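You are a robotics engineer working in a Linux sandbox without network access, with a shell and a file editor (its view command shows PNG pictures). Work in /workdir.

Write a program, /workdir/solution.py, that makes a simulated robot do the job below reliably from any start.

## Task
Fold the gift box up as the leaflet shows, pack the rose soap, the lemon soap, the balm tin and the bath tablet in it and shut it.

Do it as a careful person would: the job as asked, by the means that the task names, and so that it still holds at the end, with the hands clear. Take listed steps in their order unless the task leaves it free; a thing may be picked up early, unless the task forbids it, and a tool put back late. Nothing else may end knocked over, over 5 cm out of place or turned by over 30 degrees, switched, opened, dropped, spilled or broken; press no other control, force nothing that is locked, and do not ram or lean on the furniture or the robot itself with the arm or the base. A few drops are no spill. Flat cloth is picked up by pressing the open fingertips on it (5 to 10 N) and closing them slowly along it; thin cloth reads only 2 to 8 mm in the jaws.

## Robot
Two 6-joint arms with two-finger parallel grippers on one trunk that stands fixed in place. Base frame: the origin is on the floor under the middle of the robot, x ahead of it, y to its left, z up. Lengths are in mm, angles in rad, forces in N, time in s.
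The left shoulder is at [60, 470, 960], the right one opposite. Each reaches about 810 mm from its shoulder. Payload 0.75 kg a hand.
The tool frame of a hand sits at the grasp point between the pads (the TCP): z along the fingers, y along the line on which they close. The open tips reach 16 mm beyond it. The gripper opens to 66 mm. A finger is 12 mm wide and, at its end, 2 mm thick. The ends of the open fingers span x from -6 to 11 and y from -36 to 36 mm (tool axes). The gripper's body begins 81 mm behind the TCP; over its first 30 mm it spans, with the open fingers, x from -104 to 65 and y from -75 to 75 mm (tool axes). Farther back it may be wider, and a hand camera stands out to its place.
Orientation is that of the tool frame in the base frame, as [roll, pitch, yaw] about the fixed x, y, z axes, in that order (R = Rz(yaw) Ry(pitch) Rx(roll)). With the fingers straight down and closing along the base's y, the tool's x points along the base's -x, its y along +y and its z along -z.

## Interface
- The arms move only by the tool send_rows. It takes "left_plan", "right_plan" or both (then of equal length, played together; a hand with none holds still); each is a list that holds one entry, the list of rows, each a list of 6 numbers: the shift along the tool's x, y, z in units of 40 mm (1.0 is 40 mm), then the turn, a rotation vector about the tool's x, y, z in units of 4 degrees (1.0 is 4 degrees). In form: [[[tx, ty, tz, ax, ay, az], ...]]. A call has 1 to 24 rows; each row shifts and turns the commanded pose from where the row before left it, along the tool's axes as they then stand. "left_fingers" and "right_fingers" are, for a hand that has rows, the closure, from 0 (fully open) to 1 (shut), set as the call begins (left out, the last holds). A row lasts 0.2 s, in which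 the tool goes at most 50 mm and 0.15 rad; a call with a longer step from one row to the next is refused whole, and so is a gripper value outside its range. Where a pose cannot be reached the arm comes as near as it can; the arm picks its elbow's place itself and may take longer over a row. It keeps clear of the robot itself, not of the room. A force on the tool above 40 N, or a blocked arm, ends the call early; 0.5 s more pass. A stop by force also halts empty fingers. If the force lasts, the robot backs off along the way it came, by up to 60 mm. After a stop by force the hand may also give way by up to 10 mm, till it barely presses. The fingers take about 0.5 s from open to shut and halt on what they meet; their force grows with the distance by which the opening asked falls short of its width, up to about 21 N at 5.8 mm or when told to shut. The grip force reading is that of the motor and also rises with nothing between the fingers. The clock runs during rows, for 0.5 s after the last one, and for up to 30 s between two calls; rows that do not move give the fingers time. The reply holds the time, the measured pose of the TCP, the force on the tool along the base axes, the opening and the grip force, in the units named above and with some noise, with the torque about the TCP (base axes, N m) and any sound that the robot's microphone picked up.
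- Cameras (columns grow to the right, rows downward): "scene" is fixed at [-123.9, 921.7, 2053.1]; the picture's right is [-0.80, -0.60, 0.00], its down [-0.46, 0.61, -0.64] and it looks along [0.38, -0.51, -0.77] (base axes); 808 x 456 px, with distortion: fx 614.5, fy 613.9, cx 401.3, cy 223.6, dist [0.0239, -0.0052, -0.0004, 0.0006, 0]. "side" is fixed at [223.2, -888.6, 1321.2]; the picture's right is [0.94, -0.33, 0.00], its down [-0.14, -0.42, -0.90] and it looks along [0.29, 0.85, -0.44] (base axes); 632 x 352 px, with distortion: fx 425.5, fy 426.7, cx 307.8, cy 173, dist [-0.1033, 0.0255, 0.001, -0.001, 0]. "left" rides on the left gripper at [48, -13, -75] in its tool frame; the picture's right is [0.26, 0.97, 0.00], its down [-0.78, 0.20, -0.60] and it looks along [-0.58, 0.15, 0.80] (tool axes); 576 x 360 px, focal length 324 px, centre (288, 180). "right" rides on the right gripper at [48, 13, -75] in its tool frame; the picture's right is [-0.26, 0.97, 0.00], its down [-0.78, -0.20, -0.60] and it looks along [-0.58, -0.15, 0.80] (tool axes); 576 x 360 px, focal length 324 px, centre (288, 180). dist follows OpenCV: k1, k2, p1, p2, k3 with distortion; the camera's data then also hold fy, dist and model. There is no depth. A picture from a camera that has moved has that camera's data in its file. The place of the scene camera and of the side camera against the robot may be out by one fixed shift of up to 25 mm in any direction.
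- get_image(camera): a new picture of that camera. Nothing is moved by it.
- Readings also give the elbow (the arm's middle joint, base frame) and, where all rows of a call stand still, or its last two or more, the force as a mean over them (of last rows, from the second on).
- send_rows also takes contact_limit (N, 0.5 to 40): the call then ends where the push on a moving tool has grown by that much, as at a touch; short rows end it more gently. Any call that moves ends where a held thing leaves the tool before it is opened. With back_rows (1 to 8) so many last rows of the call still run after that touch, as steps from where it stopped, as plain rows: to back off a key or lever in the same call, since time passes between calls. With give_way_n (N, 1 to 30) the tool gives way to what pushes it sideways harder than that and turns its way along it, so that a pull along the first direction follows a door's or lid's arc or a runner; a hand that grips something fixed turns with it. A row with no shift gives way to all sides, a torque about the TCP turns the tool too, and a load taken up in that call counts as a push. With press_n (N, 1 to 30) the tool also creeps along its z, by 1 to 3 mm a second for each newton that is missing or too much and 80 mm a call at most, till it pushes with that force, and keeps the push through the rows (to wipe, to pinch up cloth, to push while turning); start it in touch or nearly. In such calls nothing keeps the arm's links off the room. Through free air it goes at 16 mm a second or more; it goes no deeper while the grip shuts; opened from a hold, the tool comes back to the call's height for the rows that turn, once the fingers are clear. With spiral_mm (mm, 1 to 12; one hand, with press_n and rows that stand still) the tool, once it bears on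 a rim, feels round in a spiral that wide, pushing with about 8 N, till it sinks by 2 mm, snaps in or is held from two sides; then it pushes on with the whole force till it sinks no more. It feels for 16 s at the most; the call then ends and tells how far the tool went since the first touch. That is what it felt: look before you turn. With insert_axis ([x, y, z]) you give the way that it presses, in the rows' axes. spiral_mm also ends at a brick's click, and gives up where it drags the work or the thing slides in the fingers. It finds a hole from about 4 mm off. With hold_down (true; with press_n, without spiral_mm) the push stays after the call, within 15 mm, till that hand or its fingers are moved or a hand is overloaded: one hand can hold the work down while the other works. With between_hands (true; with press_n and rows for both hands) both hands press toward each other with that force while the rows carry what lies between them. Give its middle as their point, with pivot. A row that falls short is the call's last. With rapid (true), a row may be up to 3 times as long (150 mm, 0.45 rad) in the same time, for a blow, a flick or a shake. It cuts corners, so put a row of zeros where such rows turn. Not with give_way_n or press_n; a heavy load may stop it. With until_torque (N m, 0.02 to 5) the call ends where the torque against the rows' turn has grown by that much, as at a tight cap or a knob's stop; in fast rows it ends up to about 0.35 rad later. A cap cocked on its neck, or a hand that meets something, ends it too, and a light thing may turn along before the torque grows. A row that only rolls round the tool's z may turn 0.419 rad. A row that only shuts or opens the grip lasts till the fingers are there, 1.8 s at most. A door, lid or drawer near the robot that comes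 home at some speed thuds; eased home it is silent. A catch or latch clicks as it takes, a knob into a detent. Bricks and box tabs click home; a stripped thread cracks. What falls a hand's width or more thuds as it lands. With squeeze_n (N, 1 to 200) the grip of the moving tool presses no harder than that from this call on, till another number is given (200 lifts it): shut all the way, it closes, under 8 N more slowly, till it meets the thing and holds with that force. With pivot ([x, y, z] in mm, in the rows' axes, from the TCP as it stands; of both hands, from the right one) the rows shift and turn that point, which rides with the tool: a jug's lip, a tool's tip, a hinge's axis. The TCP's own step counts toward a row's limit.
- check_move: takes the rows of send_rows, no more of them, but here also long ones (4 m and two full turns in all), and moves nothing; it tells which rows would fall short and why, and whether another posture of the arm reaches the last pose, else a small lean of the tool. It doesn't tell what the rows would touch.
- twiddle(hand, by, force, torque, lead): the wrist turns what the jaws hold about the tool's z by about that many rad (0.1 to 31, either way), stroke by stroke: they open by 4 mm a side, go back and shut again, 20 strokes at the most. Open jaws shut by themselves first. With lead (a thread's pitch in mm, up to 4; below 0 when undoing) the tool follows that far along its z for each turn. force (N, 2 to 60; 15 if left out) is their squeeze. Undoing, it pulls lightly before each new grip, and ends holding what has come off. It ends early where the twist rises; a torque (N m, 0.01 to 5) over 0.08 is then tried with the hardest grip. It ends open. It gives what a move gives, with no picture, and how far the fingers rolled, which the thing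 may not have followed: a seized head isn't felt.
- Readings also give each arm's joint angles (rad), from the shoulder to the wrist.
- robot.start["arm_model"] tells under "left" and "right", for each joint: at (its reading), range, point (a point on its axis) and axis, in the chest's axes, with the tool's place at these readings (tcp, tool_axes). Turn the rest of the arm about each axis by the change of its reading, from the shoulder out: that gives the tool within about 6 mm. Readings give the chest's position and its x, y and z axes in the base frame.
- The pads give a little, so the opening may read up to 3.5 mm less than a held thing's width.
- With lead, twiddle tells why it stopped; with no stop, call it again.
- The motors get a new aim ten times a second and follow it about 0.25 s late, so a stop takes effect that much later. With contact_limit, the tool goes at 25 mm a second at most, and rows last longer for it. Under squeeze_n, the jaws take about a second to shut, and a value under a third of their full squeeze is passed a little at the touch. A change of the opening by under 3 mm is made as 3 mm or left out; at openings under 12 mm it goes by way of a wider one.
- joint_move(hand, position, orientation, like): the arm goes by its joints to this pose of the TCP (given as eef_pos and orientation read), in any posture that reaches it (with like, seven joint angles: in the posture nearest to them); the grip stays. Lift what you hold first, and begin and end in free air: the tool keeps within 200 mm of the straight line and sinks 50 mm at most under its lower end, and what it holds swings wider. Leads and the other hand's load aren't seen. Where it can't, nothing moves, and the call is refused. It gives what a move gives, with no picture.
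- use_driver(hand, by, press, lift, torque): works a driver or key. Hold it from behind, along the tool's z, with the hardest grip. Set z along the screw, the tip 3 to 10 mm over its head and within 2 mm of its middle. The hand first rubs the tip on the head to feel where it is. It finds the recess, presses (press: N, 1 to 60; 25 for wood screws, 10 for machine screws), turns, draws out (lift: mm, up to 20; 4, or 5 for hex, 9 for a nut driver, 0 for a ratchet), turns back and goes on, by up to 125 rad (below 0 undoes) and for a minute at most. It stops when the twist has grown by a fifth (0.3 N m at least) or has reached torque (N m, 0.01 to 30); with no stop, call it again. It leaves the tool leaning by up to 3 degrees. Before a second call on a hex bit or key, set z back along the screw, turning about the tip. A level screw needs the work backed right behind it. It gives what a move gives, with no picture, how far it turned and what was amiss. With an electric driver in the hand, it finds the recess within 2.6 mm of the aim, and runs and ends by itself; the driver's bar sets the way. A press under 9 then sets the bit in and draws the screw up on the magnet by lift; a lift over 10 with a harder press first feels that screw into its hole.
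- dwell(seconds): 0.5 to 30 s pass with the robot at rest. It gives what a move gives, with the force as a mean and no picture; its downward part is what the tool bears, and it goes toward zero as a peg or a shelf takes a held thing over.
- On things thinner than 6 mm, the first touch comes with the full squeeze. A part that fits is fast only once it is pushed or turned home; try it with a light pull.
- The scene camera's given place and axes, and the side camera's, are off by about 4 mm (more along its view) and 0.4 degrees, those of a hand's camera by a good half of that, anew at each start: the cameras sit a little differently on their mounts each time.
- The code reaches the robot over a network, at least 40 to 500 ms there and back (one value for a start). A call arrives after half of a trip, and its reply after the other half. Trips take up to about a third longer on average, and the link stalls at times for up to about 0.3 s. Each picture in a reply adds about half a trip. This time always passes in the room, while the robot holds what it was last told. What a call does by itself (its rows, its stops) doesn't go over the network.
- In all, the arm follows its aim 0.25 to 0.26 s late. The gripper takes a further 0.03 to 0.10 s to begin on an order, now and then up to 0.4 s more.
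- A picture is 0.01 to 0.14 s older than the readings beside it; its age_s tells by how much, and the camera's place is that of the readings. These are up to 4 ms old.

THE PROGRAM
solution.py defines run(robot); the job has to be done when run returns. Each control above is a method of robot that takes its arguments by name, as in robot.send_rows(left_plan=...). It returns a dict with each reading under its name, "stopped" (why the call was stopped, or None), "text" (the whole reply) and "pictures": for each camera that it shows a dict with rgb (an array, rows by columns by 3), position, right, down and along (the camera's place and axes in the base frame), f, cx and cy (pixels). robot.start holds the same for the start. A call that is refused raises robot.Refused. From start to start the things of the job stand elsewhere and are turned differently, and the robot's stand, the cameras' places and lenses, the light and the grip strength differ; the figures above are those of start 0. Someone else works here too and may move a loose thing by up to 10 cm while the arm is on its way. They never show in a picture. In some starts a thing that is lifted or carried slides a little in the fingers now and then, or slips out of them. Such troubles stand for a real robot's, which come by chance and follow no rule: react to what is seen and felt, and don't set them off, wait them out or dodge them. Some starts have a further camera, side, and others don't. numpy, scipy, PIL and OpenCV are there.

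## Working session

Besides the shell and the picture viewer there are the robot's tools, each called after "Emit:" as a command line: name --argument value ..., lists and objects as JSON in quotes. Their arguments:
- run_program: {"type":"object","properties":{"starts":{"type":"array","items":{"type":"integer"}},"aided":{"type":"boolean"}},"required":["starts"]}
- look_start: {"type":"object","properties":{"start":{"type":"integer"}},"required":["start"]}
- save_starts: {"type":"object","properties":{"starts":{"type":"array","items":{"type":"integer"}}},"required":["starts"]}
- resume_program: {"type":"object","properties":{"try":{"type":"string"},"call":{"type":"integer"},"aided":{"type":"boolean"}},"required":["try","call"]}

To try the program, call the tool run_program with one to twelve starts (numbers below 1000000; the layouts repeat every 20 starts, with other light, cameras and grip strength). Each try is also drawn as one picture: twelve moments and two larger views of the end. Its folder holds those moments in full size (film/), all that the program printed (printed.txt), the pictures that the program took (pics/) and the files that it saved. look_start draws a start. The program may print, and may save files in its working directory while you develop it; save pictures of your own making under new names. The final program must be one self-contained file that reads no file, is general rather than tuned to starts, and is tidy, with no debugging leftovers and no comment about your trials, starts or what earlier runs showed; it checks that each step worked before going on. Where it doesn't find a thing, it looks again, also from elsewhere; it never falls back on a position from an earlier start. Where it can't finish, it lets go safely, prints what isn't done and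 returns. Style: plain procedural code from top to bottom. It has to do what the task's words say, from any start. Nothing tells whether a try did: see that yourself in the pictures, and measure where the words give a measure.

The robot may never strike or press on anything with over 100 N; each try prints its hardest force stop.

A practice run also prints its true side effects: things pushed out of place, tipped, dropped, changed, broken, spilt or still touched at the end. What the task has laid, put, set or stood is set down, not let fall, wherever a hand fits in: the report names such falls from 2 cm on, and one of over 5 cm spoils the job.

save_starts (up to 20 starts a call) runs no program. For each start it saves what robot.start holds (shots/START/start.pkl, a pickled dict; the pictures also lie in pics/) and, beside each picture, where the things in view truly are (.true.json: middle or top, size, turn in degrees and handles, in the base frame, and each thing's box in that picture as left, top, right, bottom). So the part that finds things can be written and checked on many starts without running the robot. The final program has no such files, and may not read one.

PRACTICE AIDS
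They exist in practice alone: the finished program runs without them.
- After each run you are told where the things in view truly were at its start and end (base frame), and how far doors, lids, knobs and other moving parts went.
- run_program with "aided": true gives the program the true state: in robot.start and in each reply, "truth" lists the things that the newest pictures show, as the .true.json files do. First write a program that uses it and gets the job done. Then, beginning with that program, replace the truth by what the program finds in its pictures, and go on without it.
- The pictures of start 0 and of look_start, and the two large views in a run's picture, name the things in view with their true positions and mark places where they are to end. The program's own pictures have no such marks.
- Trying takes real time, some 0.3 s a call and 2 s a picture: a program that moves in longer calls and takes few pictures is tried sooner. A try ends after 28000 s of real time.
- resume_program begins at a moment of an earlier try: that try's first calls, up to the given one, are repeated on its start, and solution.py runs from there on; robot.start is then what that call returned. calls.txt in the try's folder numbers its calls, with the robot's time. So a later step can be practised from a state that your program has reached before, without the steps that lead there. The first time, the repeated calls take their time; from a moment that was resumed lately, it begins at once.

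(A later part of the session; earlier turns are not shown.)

View /workdir/v/sc0.png

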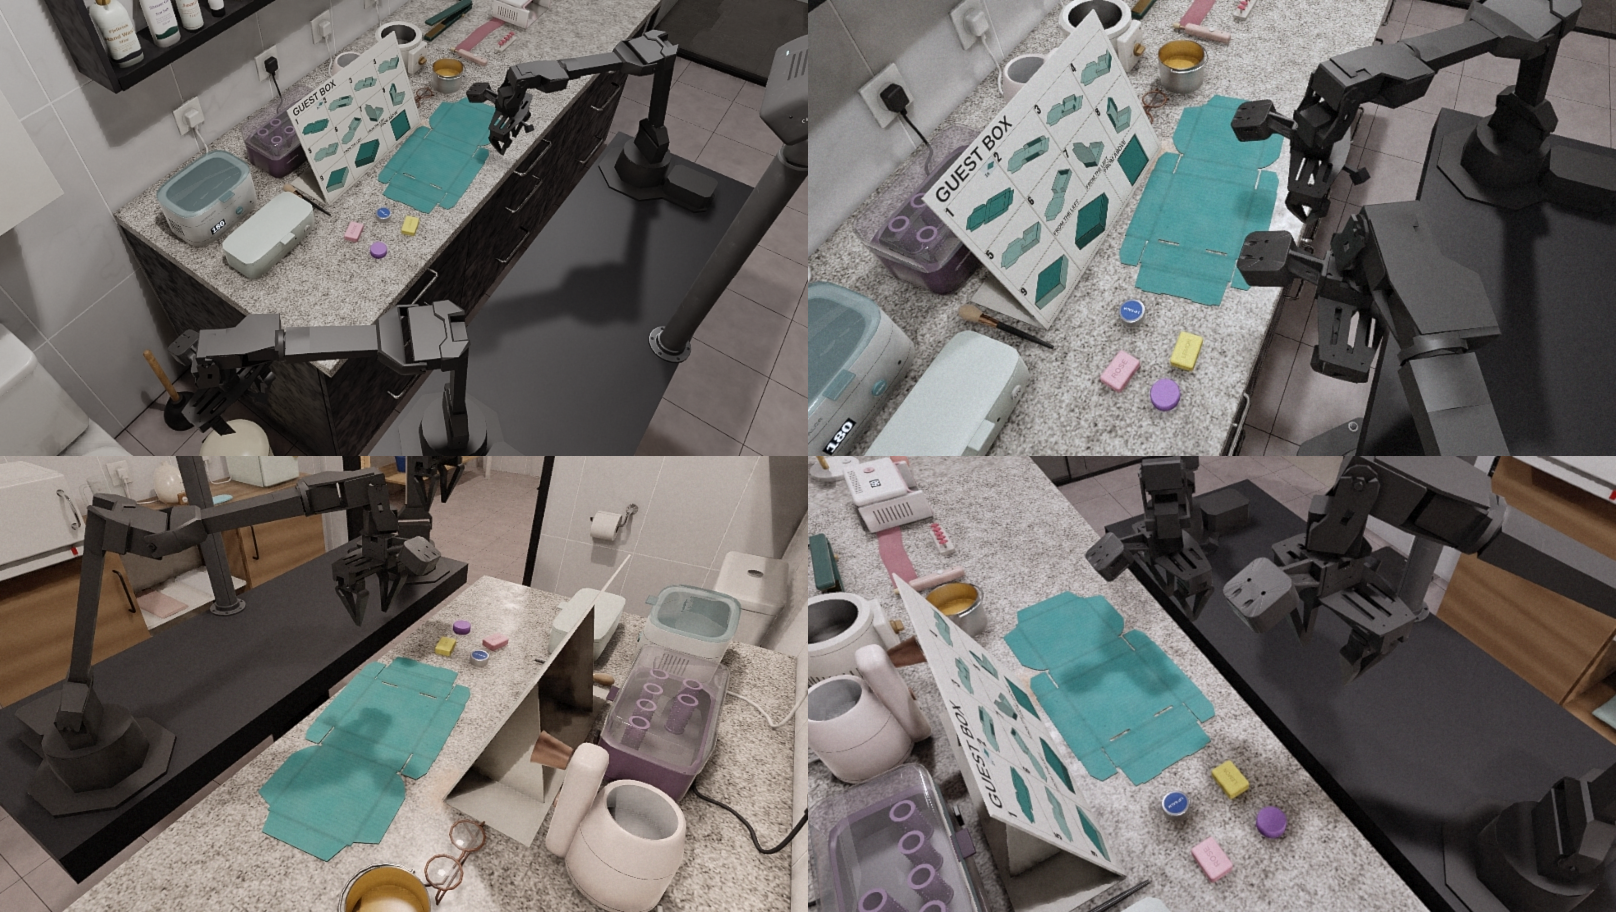

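View /workdir/v/sc4.png

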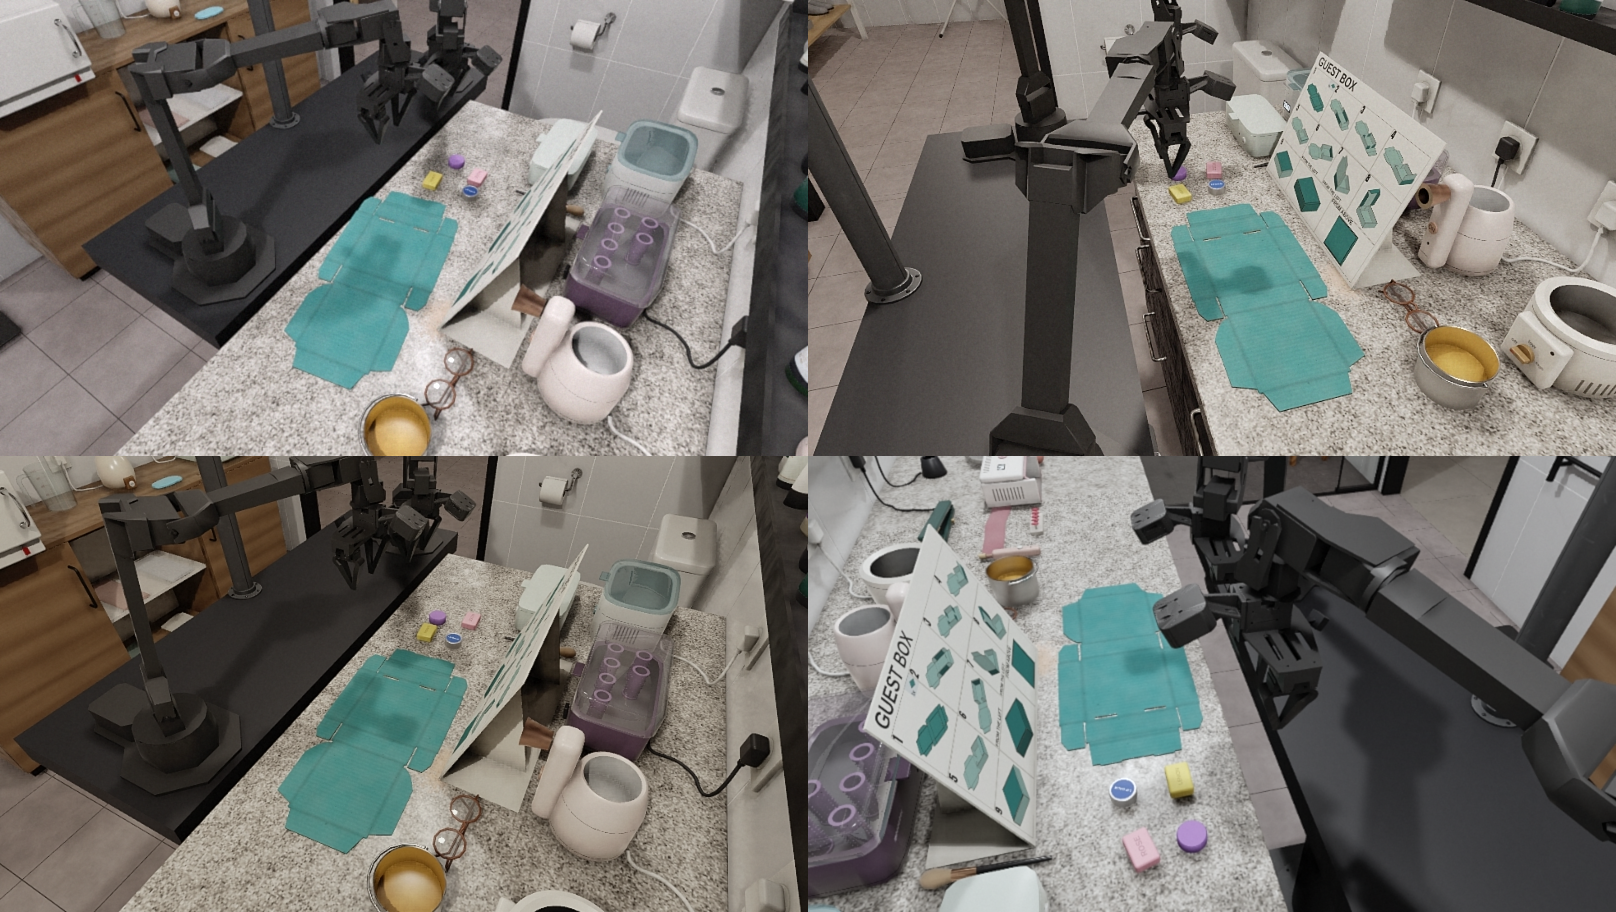

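View /workdir/v/sc8.png

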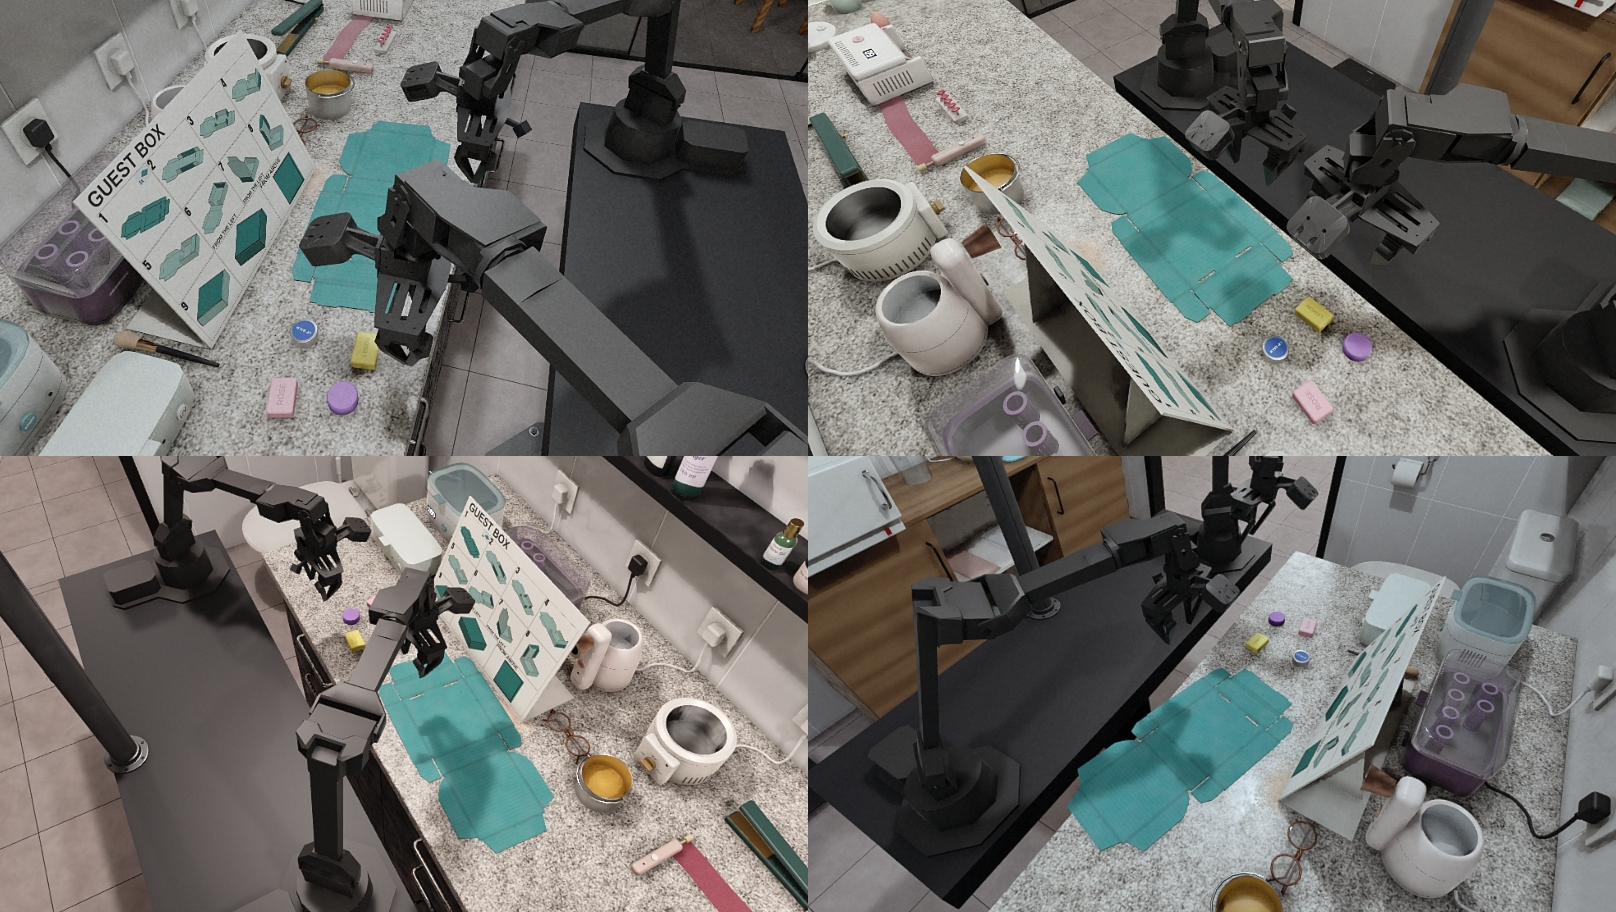

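View /workdir/v/sc16.png

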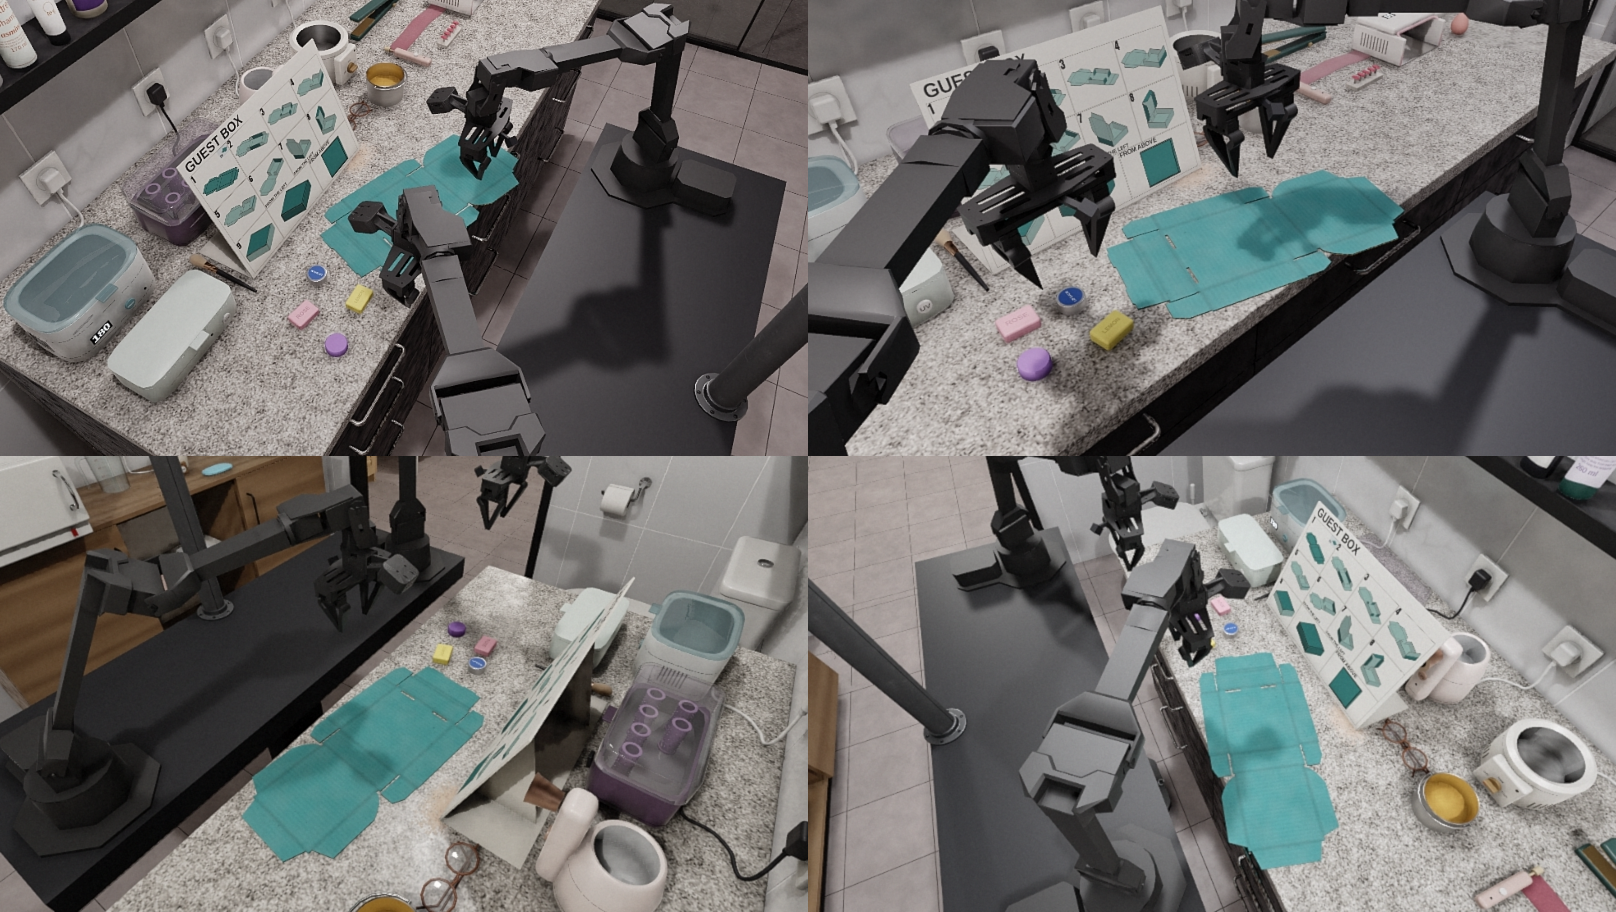

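```bash
cd /workdir; python3 -c "
import json,glob,pickle,numpy as np
from collections import defaultdict
A=defaultdict(list)
for s in range(20):
    T={}
    for f in glob.glob(f'shots/{s}/pics/*.true.json'):
        for t in json.load(open(f))['things']: T[t['name']]=t
    b=T['gift box']; c=np.array(b['centre']); 
    ax=T['gift box lid']['axis'] if 'gift box lid' in T else None
    y=np.radians(b['yaw']-180)
    R=np.array([[np.cos(y),-np.sin(y),0],[np.sin(y),np.cos(y),0],[0,0,1]])
    for n,t in T.items():
        if 'pivot' in t and n.startswith('gift'):
            A[n].append(np.r_[R.T@(np.array(t['centre'])-c),R.T@(np.array(t['pivot'])-c),R.T@np.array(t['axis']),(R.T@(np.array(t['handles'][0])-c) if 'handles' in t else np.zeros(3)),t['now'],t['shut_open']])
np.set_printoptions(precision=1,suppress=True,linewidth=200)
for n,v in sorted(A.items()):
    v=np.array(v);print(f'{n:28s}',len(v),v.mean(0),v.std(0).max().round(1))
"
python3 - <<E
import pickle
for s in range(20):
    d=pickle.load(open(f'/workdir/shots/{s}/start.pkl','rb'))
    print(s,d['pictures']['side']['position'],d['pictures']['side']['along'],d['pictures']['right']['f'],d['pictures']['left']['f'],d['pictures']['scene']['f'])
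E
```

```text
gift box back wall           20 [   0.  -103.3    0.    -0.   -81.6    0.    -1.     0.     0.     0.     0.     0.     0.    90.     0. ] 0.5
gift box front wall          20 [  0.1 103.3   0.    0.1  81.4   0.    1.   -0.    0.    0.    0.    0.    0.   90.    0. ] 0.7
gift box inner wall          19 [  0.2 152.6   0.    0.3 131.2   0.    1.   -0.    0.    0.1 165.5   0.    0.   90.    0. ] 0.8
gift box left back ear       4 [  97.6 -102.9    0.    98.6  -78.4    0.    -1.    -0.     0.    89.  -120.9    0.     0.    90.     0. ] 0.7
gift box left front ear      14 [ 98.2 105.3   0.   99.1  78.1   0.    1.   -0.    0.   89.5 126.    0.    0.   90.    0. ] 0.7
gift box left side           20 [98.1 -0.1  0.  76.6 -0.1  0.  -0.  -1.   0.   0.   0.   0.   0.  90.   0. ] 0.5
gift box lid                 3 [   0.8 -201.5    0.     0.6 -124.7    0.    -1.    -0.     0.     0.     0.     0.     0.    90.     0. ] 0.6
gift box lid flap            1 [   1.8 -294.9    0.     1.7 -277.9    0.    -1.    -0.     0.     1.3 -304.8    0.     0.    90.     0. ] 0.0
gift box right back ear      20 [ -98.  -102.6    0.   -98.9  -78.2    0.    -1.     0.     0.   -93.9 -120.7    0.     0.    90.     0. ] 0.6
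gift box right front ear     20 [-97.8 105.4   0.  -98.8  78.3   0.    1.   -0.    0.  -93.6 126.2   0.    0.   90.    0. ] 0.8
gift box right lid wing      11 [ -88.3 -204.2    0.   -72.  -201.6    0.     0.     1.     0.   -99.1 -213.7    0.     0.    90.     0. ] 1.1
gift box right side          20 [-98.1   0.    0.  -76.5  -0.    0.    0.    1.    0.    0.    0.    0.    0.   90.    0. ] 0.5
gift box wall top            19 [  0.2 128.1   0.    0.2 124.5   0.    1.   -0.    0.    0.    0.    0.    0.   90.    0. ] 0.7
0 [ 223.2 -888.6 1321.2] [ 0.295   0.8478 -0.4407] 324.1 324.1 614.5
1 [  47.1  608.2 1133.6] [ 0.5592 -0.8053 -0.197 ] 324.1 324.1 570.6
2 [  46.4 -822.  1291.9] [ 0.3594  0.838  -0.4106] 324.1 324.1 465.7
3 [  39.8 -857.4 1244. ] [ 0.3316  0.8769 -0.3479] 324.1 324.1 544.9
4 [   27.2 -1008.8  1230.8] [ 0.344   0.8783 -0.332 ] 324.1 324.1 436.5
5 [ 151.7  713.8 1180.2] [ 0.2417 -0.9299 -0.2773] 324.1 324.1 501.0
6 [  -35.1 -1279.3  1338.1] [ 0.2917  0.9003 -0.3231] 324.1 324.1 454.0
7 [ -50.1 -848.6 1315.1] [ 0.4566  0.7723 -0.4416] 324.1 324.1 530.4
8 [ -185.8 -1060.9  1309.4] [ 0.5254  0.8021 -0.2839] 324.1 324.1 563.2
9 [-291.1  501.5 1183.6] [ 0.7407 -0.6125 -0.276 ] 324.1 324.1 521.4
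10 [  47.1  939.3 1253.8] [ 0.2719 -0.9312 -0.2426] 324.1 324.1 614.5
11 [  68.3  701.7 1252.8] [ 0.372  -0.8486 -0.3762] 324.1 324.1 439.0
12 [-137.2  522.1 1282.8] [ 0.6686 -0.642  -0.3752] 324.1 324.1 610.4
13 [ -15.7 -822.9 1281.5] [ 0.407   0.8123 -0.4178] 324.1 324.1 614.5
14 [ 283.7  702.3 1248.3] [ 0.194  -0.9075 -0.3726] 324.1 324.1 486.1
15 [  -7.8 -944.9 1168. ] [ 0.5366  0.8042 -0.2555] 324.1 324.1 573.3
16 [ 213.1  715.4 1139.1] [ 0.2912 -0.9244 -0.2464] 324.1 324.1 614.5
17 [  -90.6 -1186.9  1270.6] [ 0.3562  0.8927 -0.2761] 324.1 324.1 614.5
18 [  -24.  -1106.8  1307.6] [ 0.2991  0.904  -0.3057] 324.1 324.1 461.6
19 [-404.2  526.7 1401.4] [ 0.6859 -0.6148 -0.3893] 324.1 324.1 426.8
```

```bash
cd /workdir; mkdir -p dev; cat > dev/base0.py <<'E'
import numpy as np, cv2, pickle
from scipy.spatial.transform import Rotation as Rot
np.set_printoptions(precision=2,suppress=True,linewidth=200)
def pose(r,h):
    return np.array(r[h+'_eef_pos'],float),Rot.from_euler('xyz',r[h+'_orientation']).as_matrix()
def rows_to(p,R,p2,R2,step=30,ang=0.12):
    rv=Rot.from_matrix(R.T@R2).as_rotvec()
    n=int(max(1,np.ceil(np.linalg.norm(p2-p)/step),np.ceil(np.linalg.norm(rv)/ang)))
    out=[];Rc=R
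    for i in range(n):
        out.append(list(Rc.T@(p2-p)/n/40)+list(rv/n/np.radians(4)))
        Rc=Rc@Rot.from_rotvec(rv/n).as_matrix()
    return out
DOWN=np.diag([-1.,1,-1])
def E(axis,deg): return Rot.from_euler(axis,deg,degrees=True).as_matrix()
E
cat dev/base0.py > solution.py; cat >> solution.py <<'E'
def run(robot):
    r=robot.start
    print([k for k in dir(robot) if not k.startswith('_')])
    h='right'
    p,R=pose(r,h)
    def go(p2,R2,**k):
        nonlocal p,R,r
        p2=np.array(p2,float)
        rows=rows_to(p,R,p2,R2)+[[0]*6]*2
        for i in range(0,len(rows),24):
            r=robot.send_rows(**{h+'_plan':[rows[i:i+24]]},**k)
        p,R=p2,R2
        pm,Rm=pose(r,h)
        print('cmd',p,'err',pm-p,np.degrees(Rot.from_matrix(Rm@R.T).as_rotvec()),r[h+'_wrist_force'],r['stopped'],list(r['pictures']),r['time_s'])
    go([400,-150,1050],DOWN,right_fingers=0)
    print(r['text'])
    print(r.keys())
    for pp,RR in [([520,-100,1060],E('y',-35)@DOWN),([590,-160,1040],E('y',-30)@DOWN),([590,-40,1040],E('y',-30)@DOWN),([590,-40,960],E('y',-30)@DOWN),([590,-160,960],E('y',-30)@DOWN),([500,-160,1050],E('y',30)@DOWN),([500,-60,950],E('y',30)@DOWN),([530,-350,950],E('y',30)@DOWN)]:
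        go(pp,RR)
        q=robot.get_image(camera='right')
    print(q.keys(), q['text'])
    q=robot.get_image(camera='scene')
E
```

```text
(no output)
```

Emit:
run_program --starts '[0]' --aided true

```text
start 0: the program ran to its end; ended at 26 s after 18 calls; force stops 0; side effects: none; picture: runs/002_start0/film.png
truly, at the start (base frame, mm): gift box middle [532.0, -156.0, 839.0], turned -173.0 degrees; rose soap middle [555.0, 175.0, 847.0], turned -71.0 degrees; gift box inside top [532.0, -158.0, 841.0], turned -173.0 degrees; lemon soap middle [451.0, 73.0, 847.0], turned -69.0 degrees; balm tin middle [529.0, 85.0, 847.0], turned -6.0 degrees; bath tablet middle [468.0, 184.0, 847.0], turned 10.0 degrees; gift box right side middle [435.0, -168.0, 839.0], turned to 0.0 degrees (shut 90.0, open 0.0); gift box right front ear middle [422.0, -64.0, 839.0], turned to -0.0 degrees (shut 90.0, open 0.0); gift box right back ear middle [448.0, -270.0, 839.0], turned to 0.0 degrees (shut 90.0, open 0.0); gift box front wall middle [519.0, -53.0, 839.0], turned to -0.0 degrees (shut 90.0, open 0.0); gift box wall top middle [516.0, -29.0, 839.0], turned to 0.0 degrees (shut 90.0, open 0.0); gift box inner wall middle [513.0, -4.0, 839.0], turned to 0.0 degrees (shut 90.0, open 0.0); gift box back wall middle [545.0, -258.0, 839.0], turned to -0.0 degrees (shut 90.0, open 0.0); gift box right lid wing middle [470.0, -370.0, 839.0], turned to 0.0 degrees (shut 90.0, open 0.0); gift box left side middle [630.0, -144.0, 839.0], turned to 0.0 degrees (shut 90.0, open 0.0); gift box lid middle [558.0, -356.0, 839.0], turned to 0.0 degrees (shut 90.0, open 0.0)
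truly, at the end (base frame, mm): gift box middle [532.0, -156.0, 839.0], turned -173.0 degrees; rose soap middle [555.0, 175.0, 847.0], turned -71.0 degrees; gift box inside top [532.0, -158.0, 841.0], turned -173.0 degrees; lemon soap middle [451.0, 73.0, 847.0], turned -69.0 degrees; balm tin middle [529.0, 85.0, 847.0], turned -6.0 degrees; bath tablet middle [468.0, 184.0, 847.0], turned 10.0 degrees; wax pot's bail middle [675.0, -480.0, 899.0], turned to -0.0 degrees (shut 0.0, open 180.0); gift box lid flap middle [569.0, -448.0, 839.0], turned to 0.0 degrees (shut 90.0, open 0.0); wax pot middle [710.0, -480.0, 871.0], turned -90.0 degrees; electric nail buffer power button middle [705.0, -640.0, 860.0], slid to -0.0 (shut 0.0, open 2.0); gift box lid middle [558.0, -356.0, 839.0], turned to 0.0 degrees (shut 90.0, open 0.0); gift box right lid wing middle [470.0, -370.0, 839.0], turned to 0.0 degrees (shut 90.0, open 0.0); electric nail buffer middle [730.0, -640.0, 848.0], turned 0.0 degrees; gift box left lid wing middle [646.0, -347.0, 839.0], turned to 0.0 degrees (shut 90.0, open 0.0); wax warmer dial middle [815.0, -490.0, 878.0], turned to 0.0 degrees (shut 0.0, open 180.0); spectacles middle [730.0, -350.0, 848.0], turned -90.0 degrees
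truly, parts that move: gift box right side turns from 90 (shut) to 0 (open) degrees: 0 at the start, 0 to 0 on the way, 0 at the end; gift box right front ear turns from 90 (shut) to 0 (open) degrees: -0 at the start, -0 to -0 on the way, -0 at the end; gift box right back ear turns from 90 (shut) to 0 (open) degrees: 0 at the start, 0 to 0 on the way, 0 at the end; gift box front wall turns from 90 (shut) to 0 (open) degrees: -0 at the start, -0 to -0 on the way, -0 at the end; gift box wall top turns from 90 (shut) to 0 (open) degrees: 0 at the start, 0 to 0 on the way, 0 at the end; gift box inner wall turns from 90 (shut) to 0 (open) degrees: 0 at the start, 0 to 0 on the way, 0 at the end; gift box back wall turns from 90 (shut) to 0 (open) degrees: -0 at the start, -0 to -0 on the way, -0 at the end; gift box right lid wing turns from 90 (shut) to 0 (open) degrees: 0 at the start, 0 to 0 on the way, 0 at the end
['Refused', 'start']
cmd [ 400. -150. 1050.] err [-3.7  0.1  0.8] [-0.09  0.11  0.03] [-3.7, -3.5, -2.0] None [] 1.8
time_s: 1.8
left_eef_pos: [323.2, 720.5, 1078.4]
left_orientation: [-3.121, -0.023, -3.138]
left_wrist_force: [0.0, 0.2, -0.8]
left_mean force: [-0.06, -0.19, -0.53]
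left_torque: [0.04, 0.0, 0.03]
left_opening: 65.9
left_gripper_force: 0.0
left_joint angles: [-0.761, 0.035, 0.0, 1.468, -0.002, 1.669, -0.757]
left_elbow: [110.9, 518.1, 1258.0]
right_eef_pos: [396.3, -149.9, 1050.8]
right_orientation: [-3.14, -0.002, -3.141]
right_wrist_force: [-3.7, -3.5, -2.0]
right_mean force: [-3.16, -3.43, -2.27]
right_torque: [0.02, -0.01, -0.01]
right_opening: 65.9
right_gripper_force: 0.1
right_joint angles: [0.761, 0.382, 0.0, 1.073, 0.0, 1.689, 0.759]
right_elbow: [180.9, -354.9, 1216.0]
right joints allow a turn about the tool's z of: [2.269, -3.665]
chest position: [-0.0, -0.0, 960.1]
chest axes: [[1.0, 0.0, 0.0], [0.0, 1.0, 0.0], [0.0, 0.0, 1.0]]
dict_keys(['stopped', 'text', 'time_s', 'left_eef_pos', 'left_orientation', 'left_wrist_force', 'left_mean force', 'left_torque', 'left_opening', 'left_gripper_force', 'left_joint angles', 'left_elbow', 'right_eef_pos', 'right_orientation', 'right_wrist_force', 'right_mean force', 'right_torque', 'right_opening', 'right_gripper_force', 'right_joint angles', 'right_elbow', "right joints allow a turn about the tool's z of", 'chest position', 'chest axes', 'truth', 'pictures'])
cmd [ 520. -100. 1060.] err [ 0.2 -3.6 -1.3] [-0.27  0.79  0.14] [-4.6, -5.1, -1.9] None [] 4.4
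cmd [ 590. -160. 1040.] err [-1.8 -0.7 -0.5] [ 0.18  0.61 -0.1 ] [-5.5, -4.1, -2.7] None [] 7.3
cmd [ 590.  -40. 1040.] err [ -2.4 -85.7   1.1] [0.53 0.44 0.28] [-4.6, -2.6, -1.3] None [] 9.5
cmd [590. -40. 960.] err [  0.  -83.6  -9.6] [-0.29  1.12  0.45] [7.2, 5.7, 0.5] None [] 12.2
cmd [ 590. -160.  960.] err [  1.  -87.  -10.7] [ 0.08  1.29 -0.05] [5.6, 2.8, -0.3] None [] 15.1
cmd [ 500. -160. 1050.] err [ 31.4 -84.  -31.4] [  0.75 -21.8    0.38] [-4.7, -1.8, -1.2] None [] 18.1
cmd [500. -60. 950.] err [  35.3 -181.7   50.6] [  0.37 -20.72  -0.04] [5.5, 1.6, -0.3] None [] 20.0
cmd [ 530. -350.  950.] err [  29.1 -179.9   67.5] [  1.21 -21.06  -0.52] [-8.4, 2.1, -2.9] None [] 24.3
dict_keys(['stopped', 'text', 'taken', 'truth', 'pictures']) taken
```

```bash
cd /workdir; ls runs/002_start0 runs/002_start0/*/; cat runs/002_start0/calls.txt | cut -c1-300; cat runs/002_start0/pics/*.true.json | head -c 600
```

```text
runs/002_start0:
calls.txt
film
film.png
pics
printed.txt
solution.py

runs/002_start0/film/:
00_0s.png
01_7s.png
02_7s.png
03_13s.png
04_13s.png
05_18s.png
06_18s.png
07_24s.png
08_24s.png
09_26s.png
10_26s.png
11_26s.png

runs/002_start0/pics/:
000_left.json
000_left.png
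000_right.json
000_right.png
000_scene.json
000_scene.png
000_side.json
000_side.png
003_right.json
003_right.png
006_right.json
006_right.png
008_right.json
008_right.png
010_right.json
010_right.png
013_right.json
013_right.png
016_right.json
016_right.png
018_right.json
018_right.png
021_right.json
021_right.png
022_scene.json
022_scene.png
1 1.8 s send_rows
2 4.4 s send_rows
3 4.9 s get_image
4 7.3 s send_rows
5 7.8 s get_image
6 9.5 s send_rows
7 10.0 s get_image
8 12.2 s send_rows
9 12.7 s get_image
10 15.1 s send_rows
11 15.6 s get_image
12 18.1 s send_rows
13 18.6 s get_image
14 20.0 s send_rows
15 20.5 s get_image
16 24.3 s send_rows
17 24.8 s get_image
18 25.6 s get_imagecat: 'runs/002_start0/pics/*.true.json': No such file or directory
```

View /workdir/runs/002_start0/film.png

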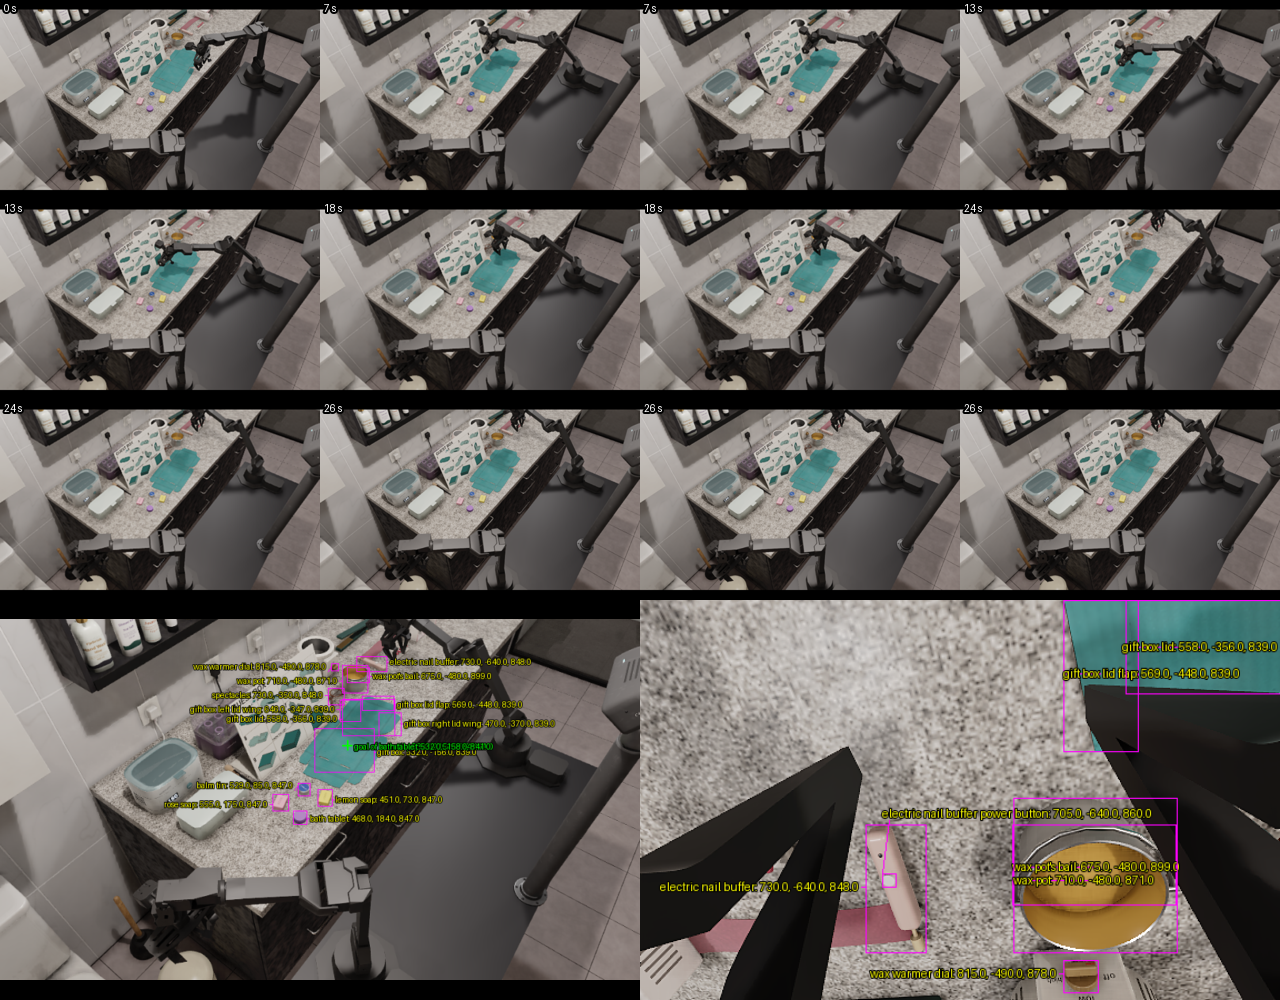

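```bash
cd /workdir; python3 -c "
import cv2,numpy as np
ims=[cv2.rotate(cv2.imread(f'runs/002_start0/pics/{s:03d}_right.png'),cv2.ROTATE_180) for s in (3,6,8,10,13,16)]
cv2.imwrite('v/a.png',cv2.resize(np.vstack([np.hstack(ims[0:2]),np.hstack(ims[2:4]),np.hstack(ims[4:6])]),None,fx=1.4,fy=1.4,interpolation=cv2.INTER_CUBIC))
"
```

```text
(no output)
```

View /workdir/v/a.png

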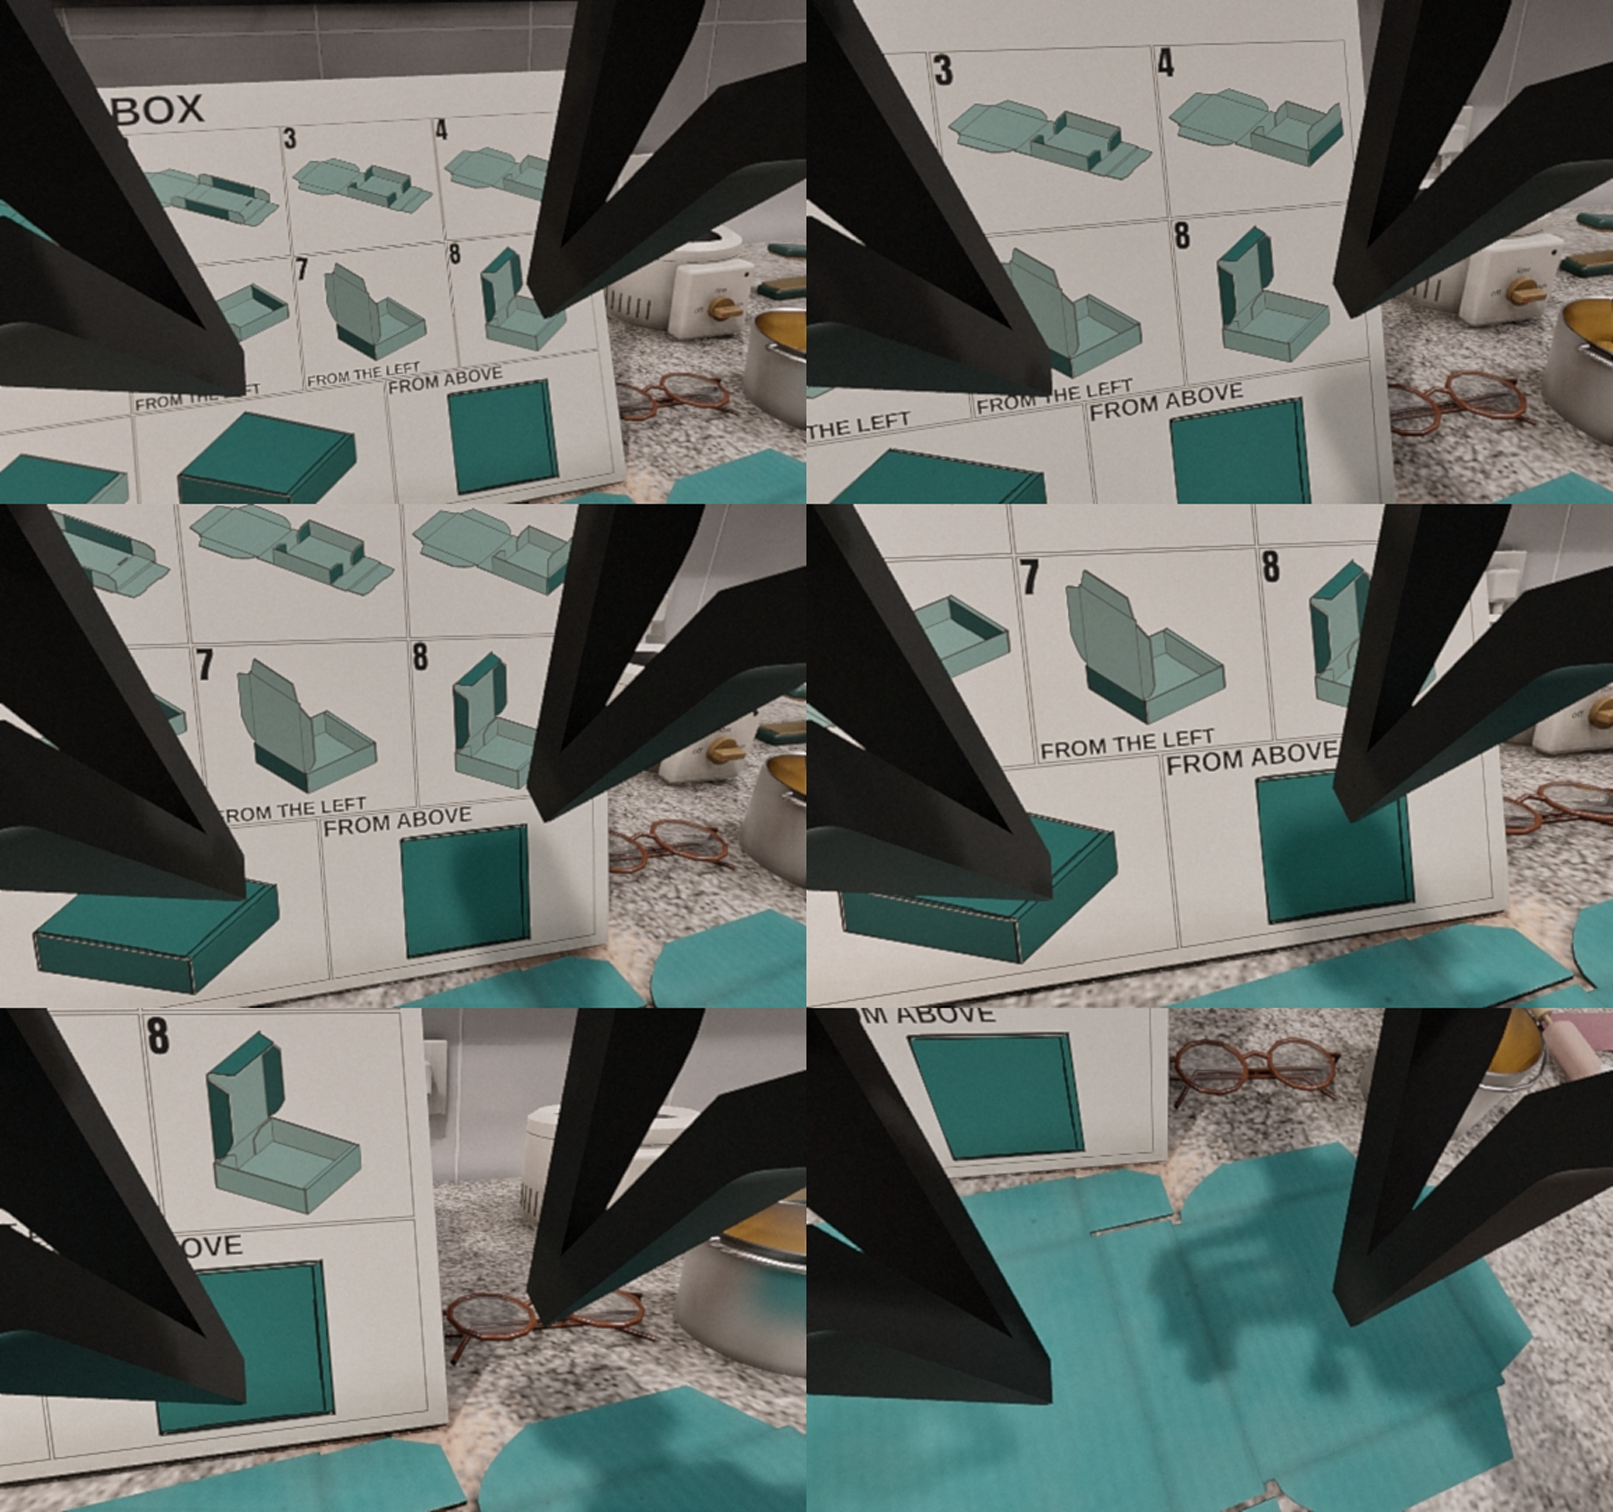

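```bash
cd /workdir; cat dev/base0.py > solution.py; cat >> solution.py <<'E'
def run(robot):
    r=robot.start
    S={h:list(pose(r,h)) for h in ('left','right')}
    def go(h,p2,R2,**k):
        nonlocal r
        p,R=S[h]
        p2=np.array(p2,float)
        rows=rows_to(p,R,p2,R2)+[[0]*6]*2
        for i in range(0,len(rows),24):
            r=robot.send_rows(**{h+'_plan':[rows[i:i+24]]},**k)
        S[h]=[p2,R2]
        pm,Rm=pose(r,h)
        print('cmd',p2,'err',pm-p2,np.degrees(Rot.from_matrix(Rm@R2.T).as_rotvec()),r[h+'_wrist_force'],r['stopped'],r['time_s'],r[h+'_joint angles'])
        if np.linalg.norm(pm-p2)>15: print(r['text']); S[h]=[pm,Rm]
    go('right',[300,-400,1100],DOWN)
    for pp,RR in [([470,20,1060],E('y',-30)@DOWN),([490,20,970],E('y',-30)@DOWN),([490,-30,1020],E('y',-30)@DOWN),([400,0,1020],E('y',20)@DOWN),([400,-20,920],E('y',20)@DOWN),([340,-10,900],E('y',20)@DOWN),([330,-10,870],E('y',0)@DOWN)]:
        go('left',pp,RR)
        q=robot.get_image(camera='left')
    go('left',[300,300,1100],DOWN)
    for pp,RR in [([380,-300,1020],E('y',25)@DOWN),([380,-350,920],E('y',25)@DOWN),([330,-200,920],E('y',25)@DOWN),([450,-200,920],E('y',25)@DOWN),([450,-350,920],E('y',25)@DOWN)]:
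        go('right',pp,RR)
        q=robot.get_image(camera='right')
    print(q['truth'])
E
```

```text
(no output)
```

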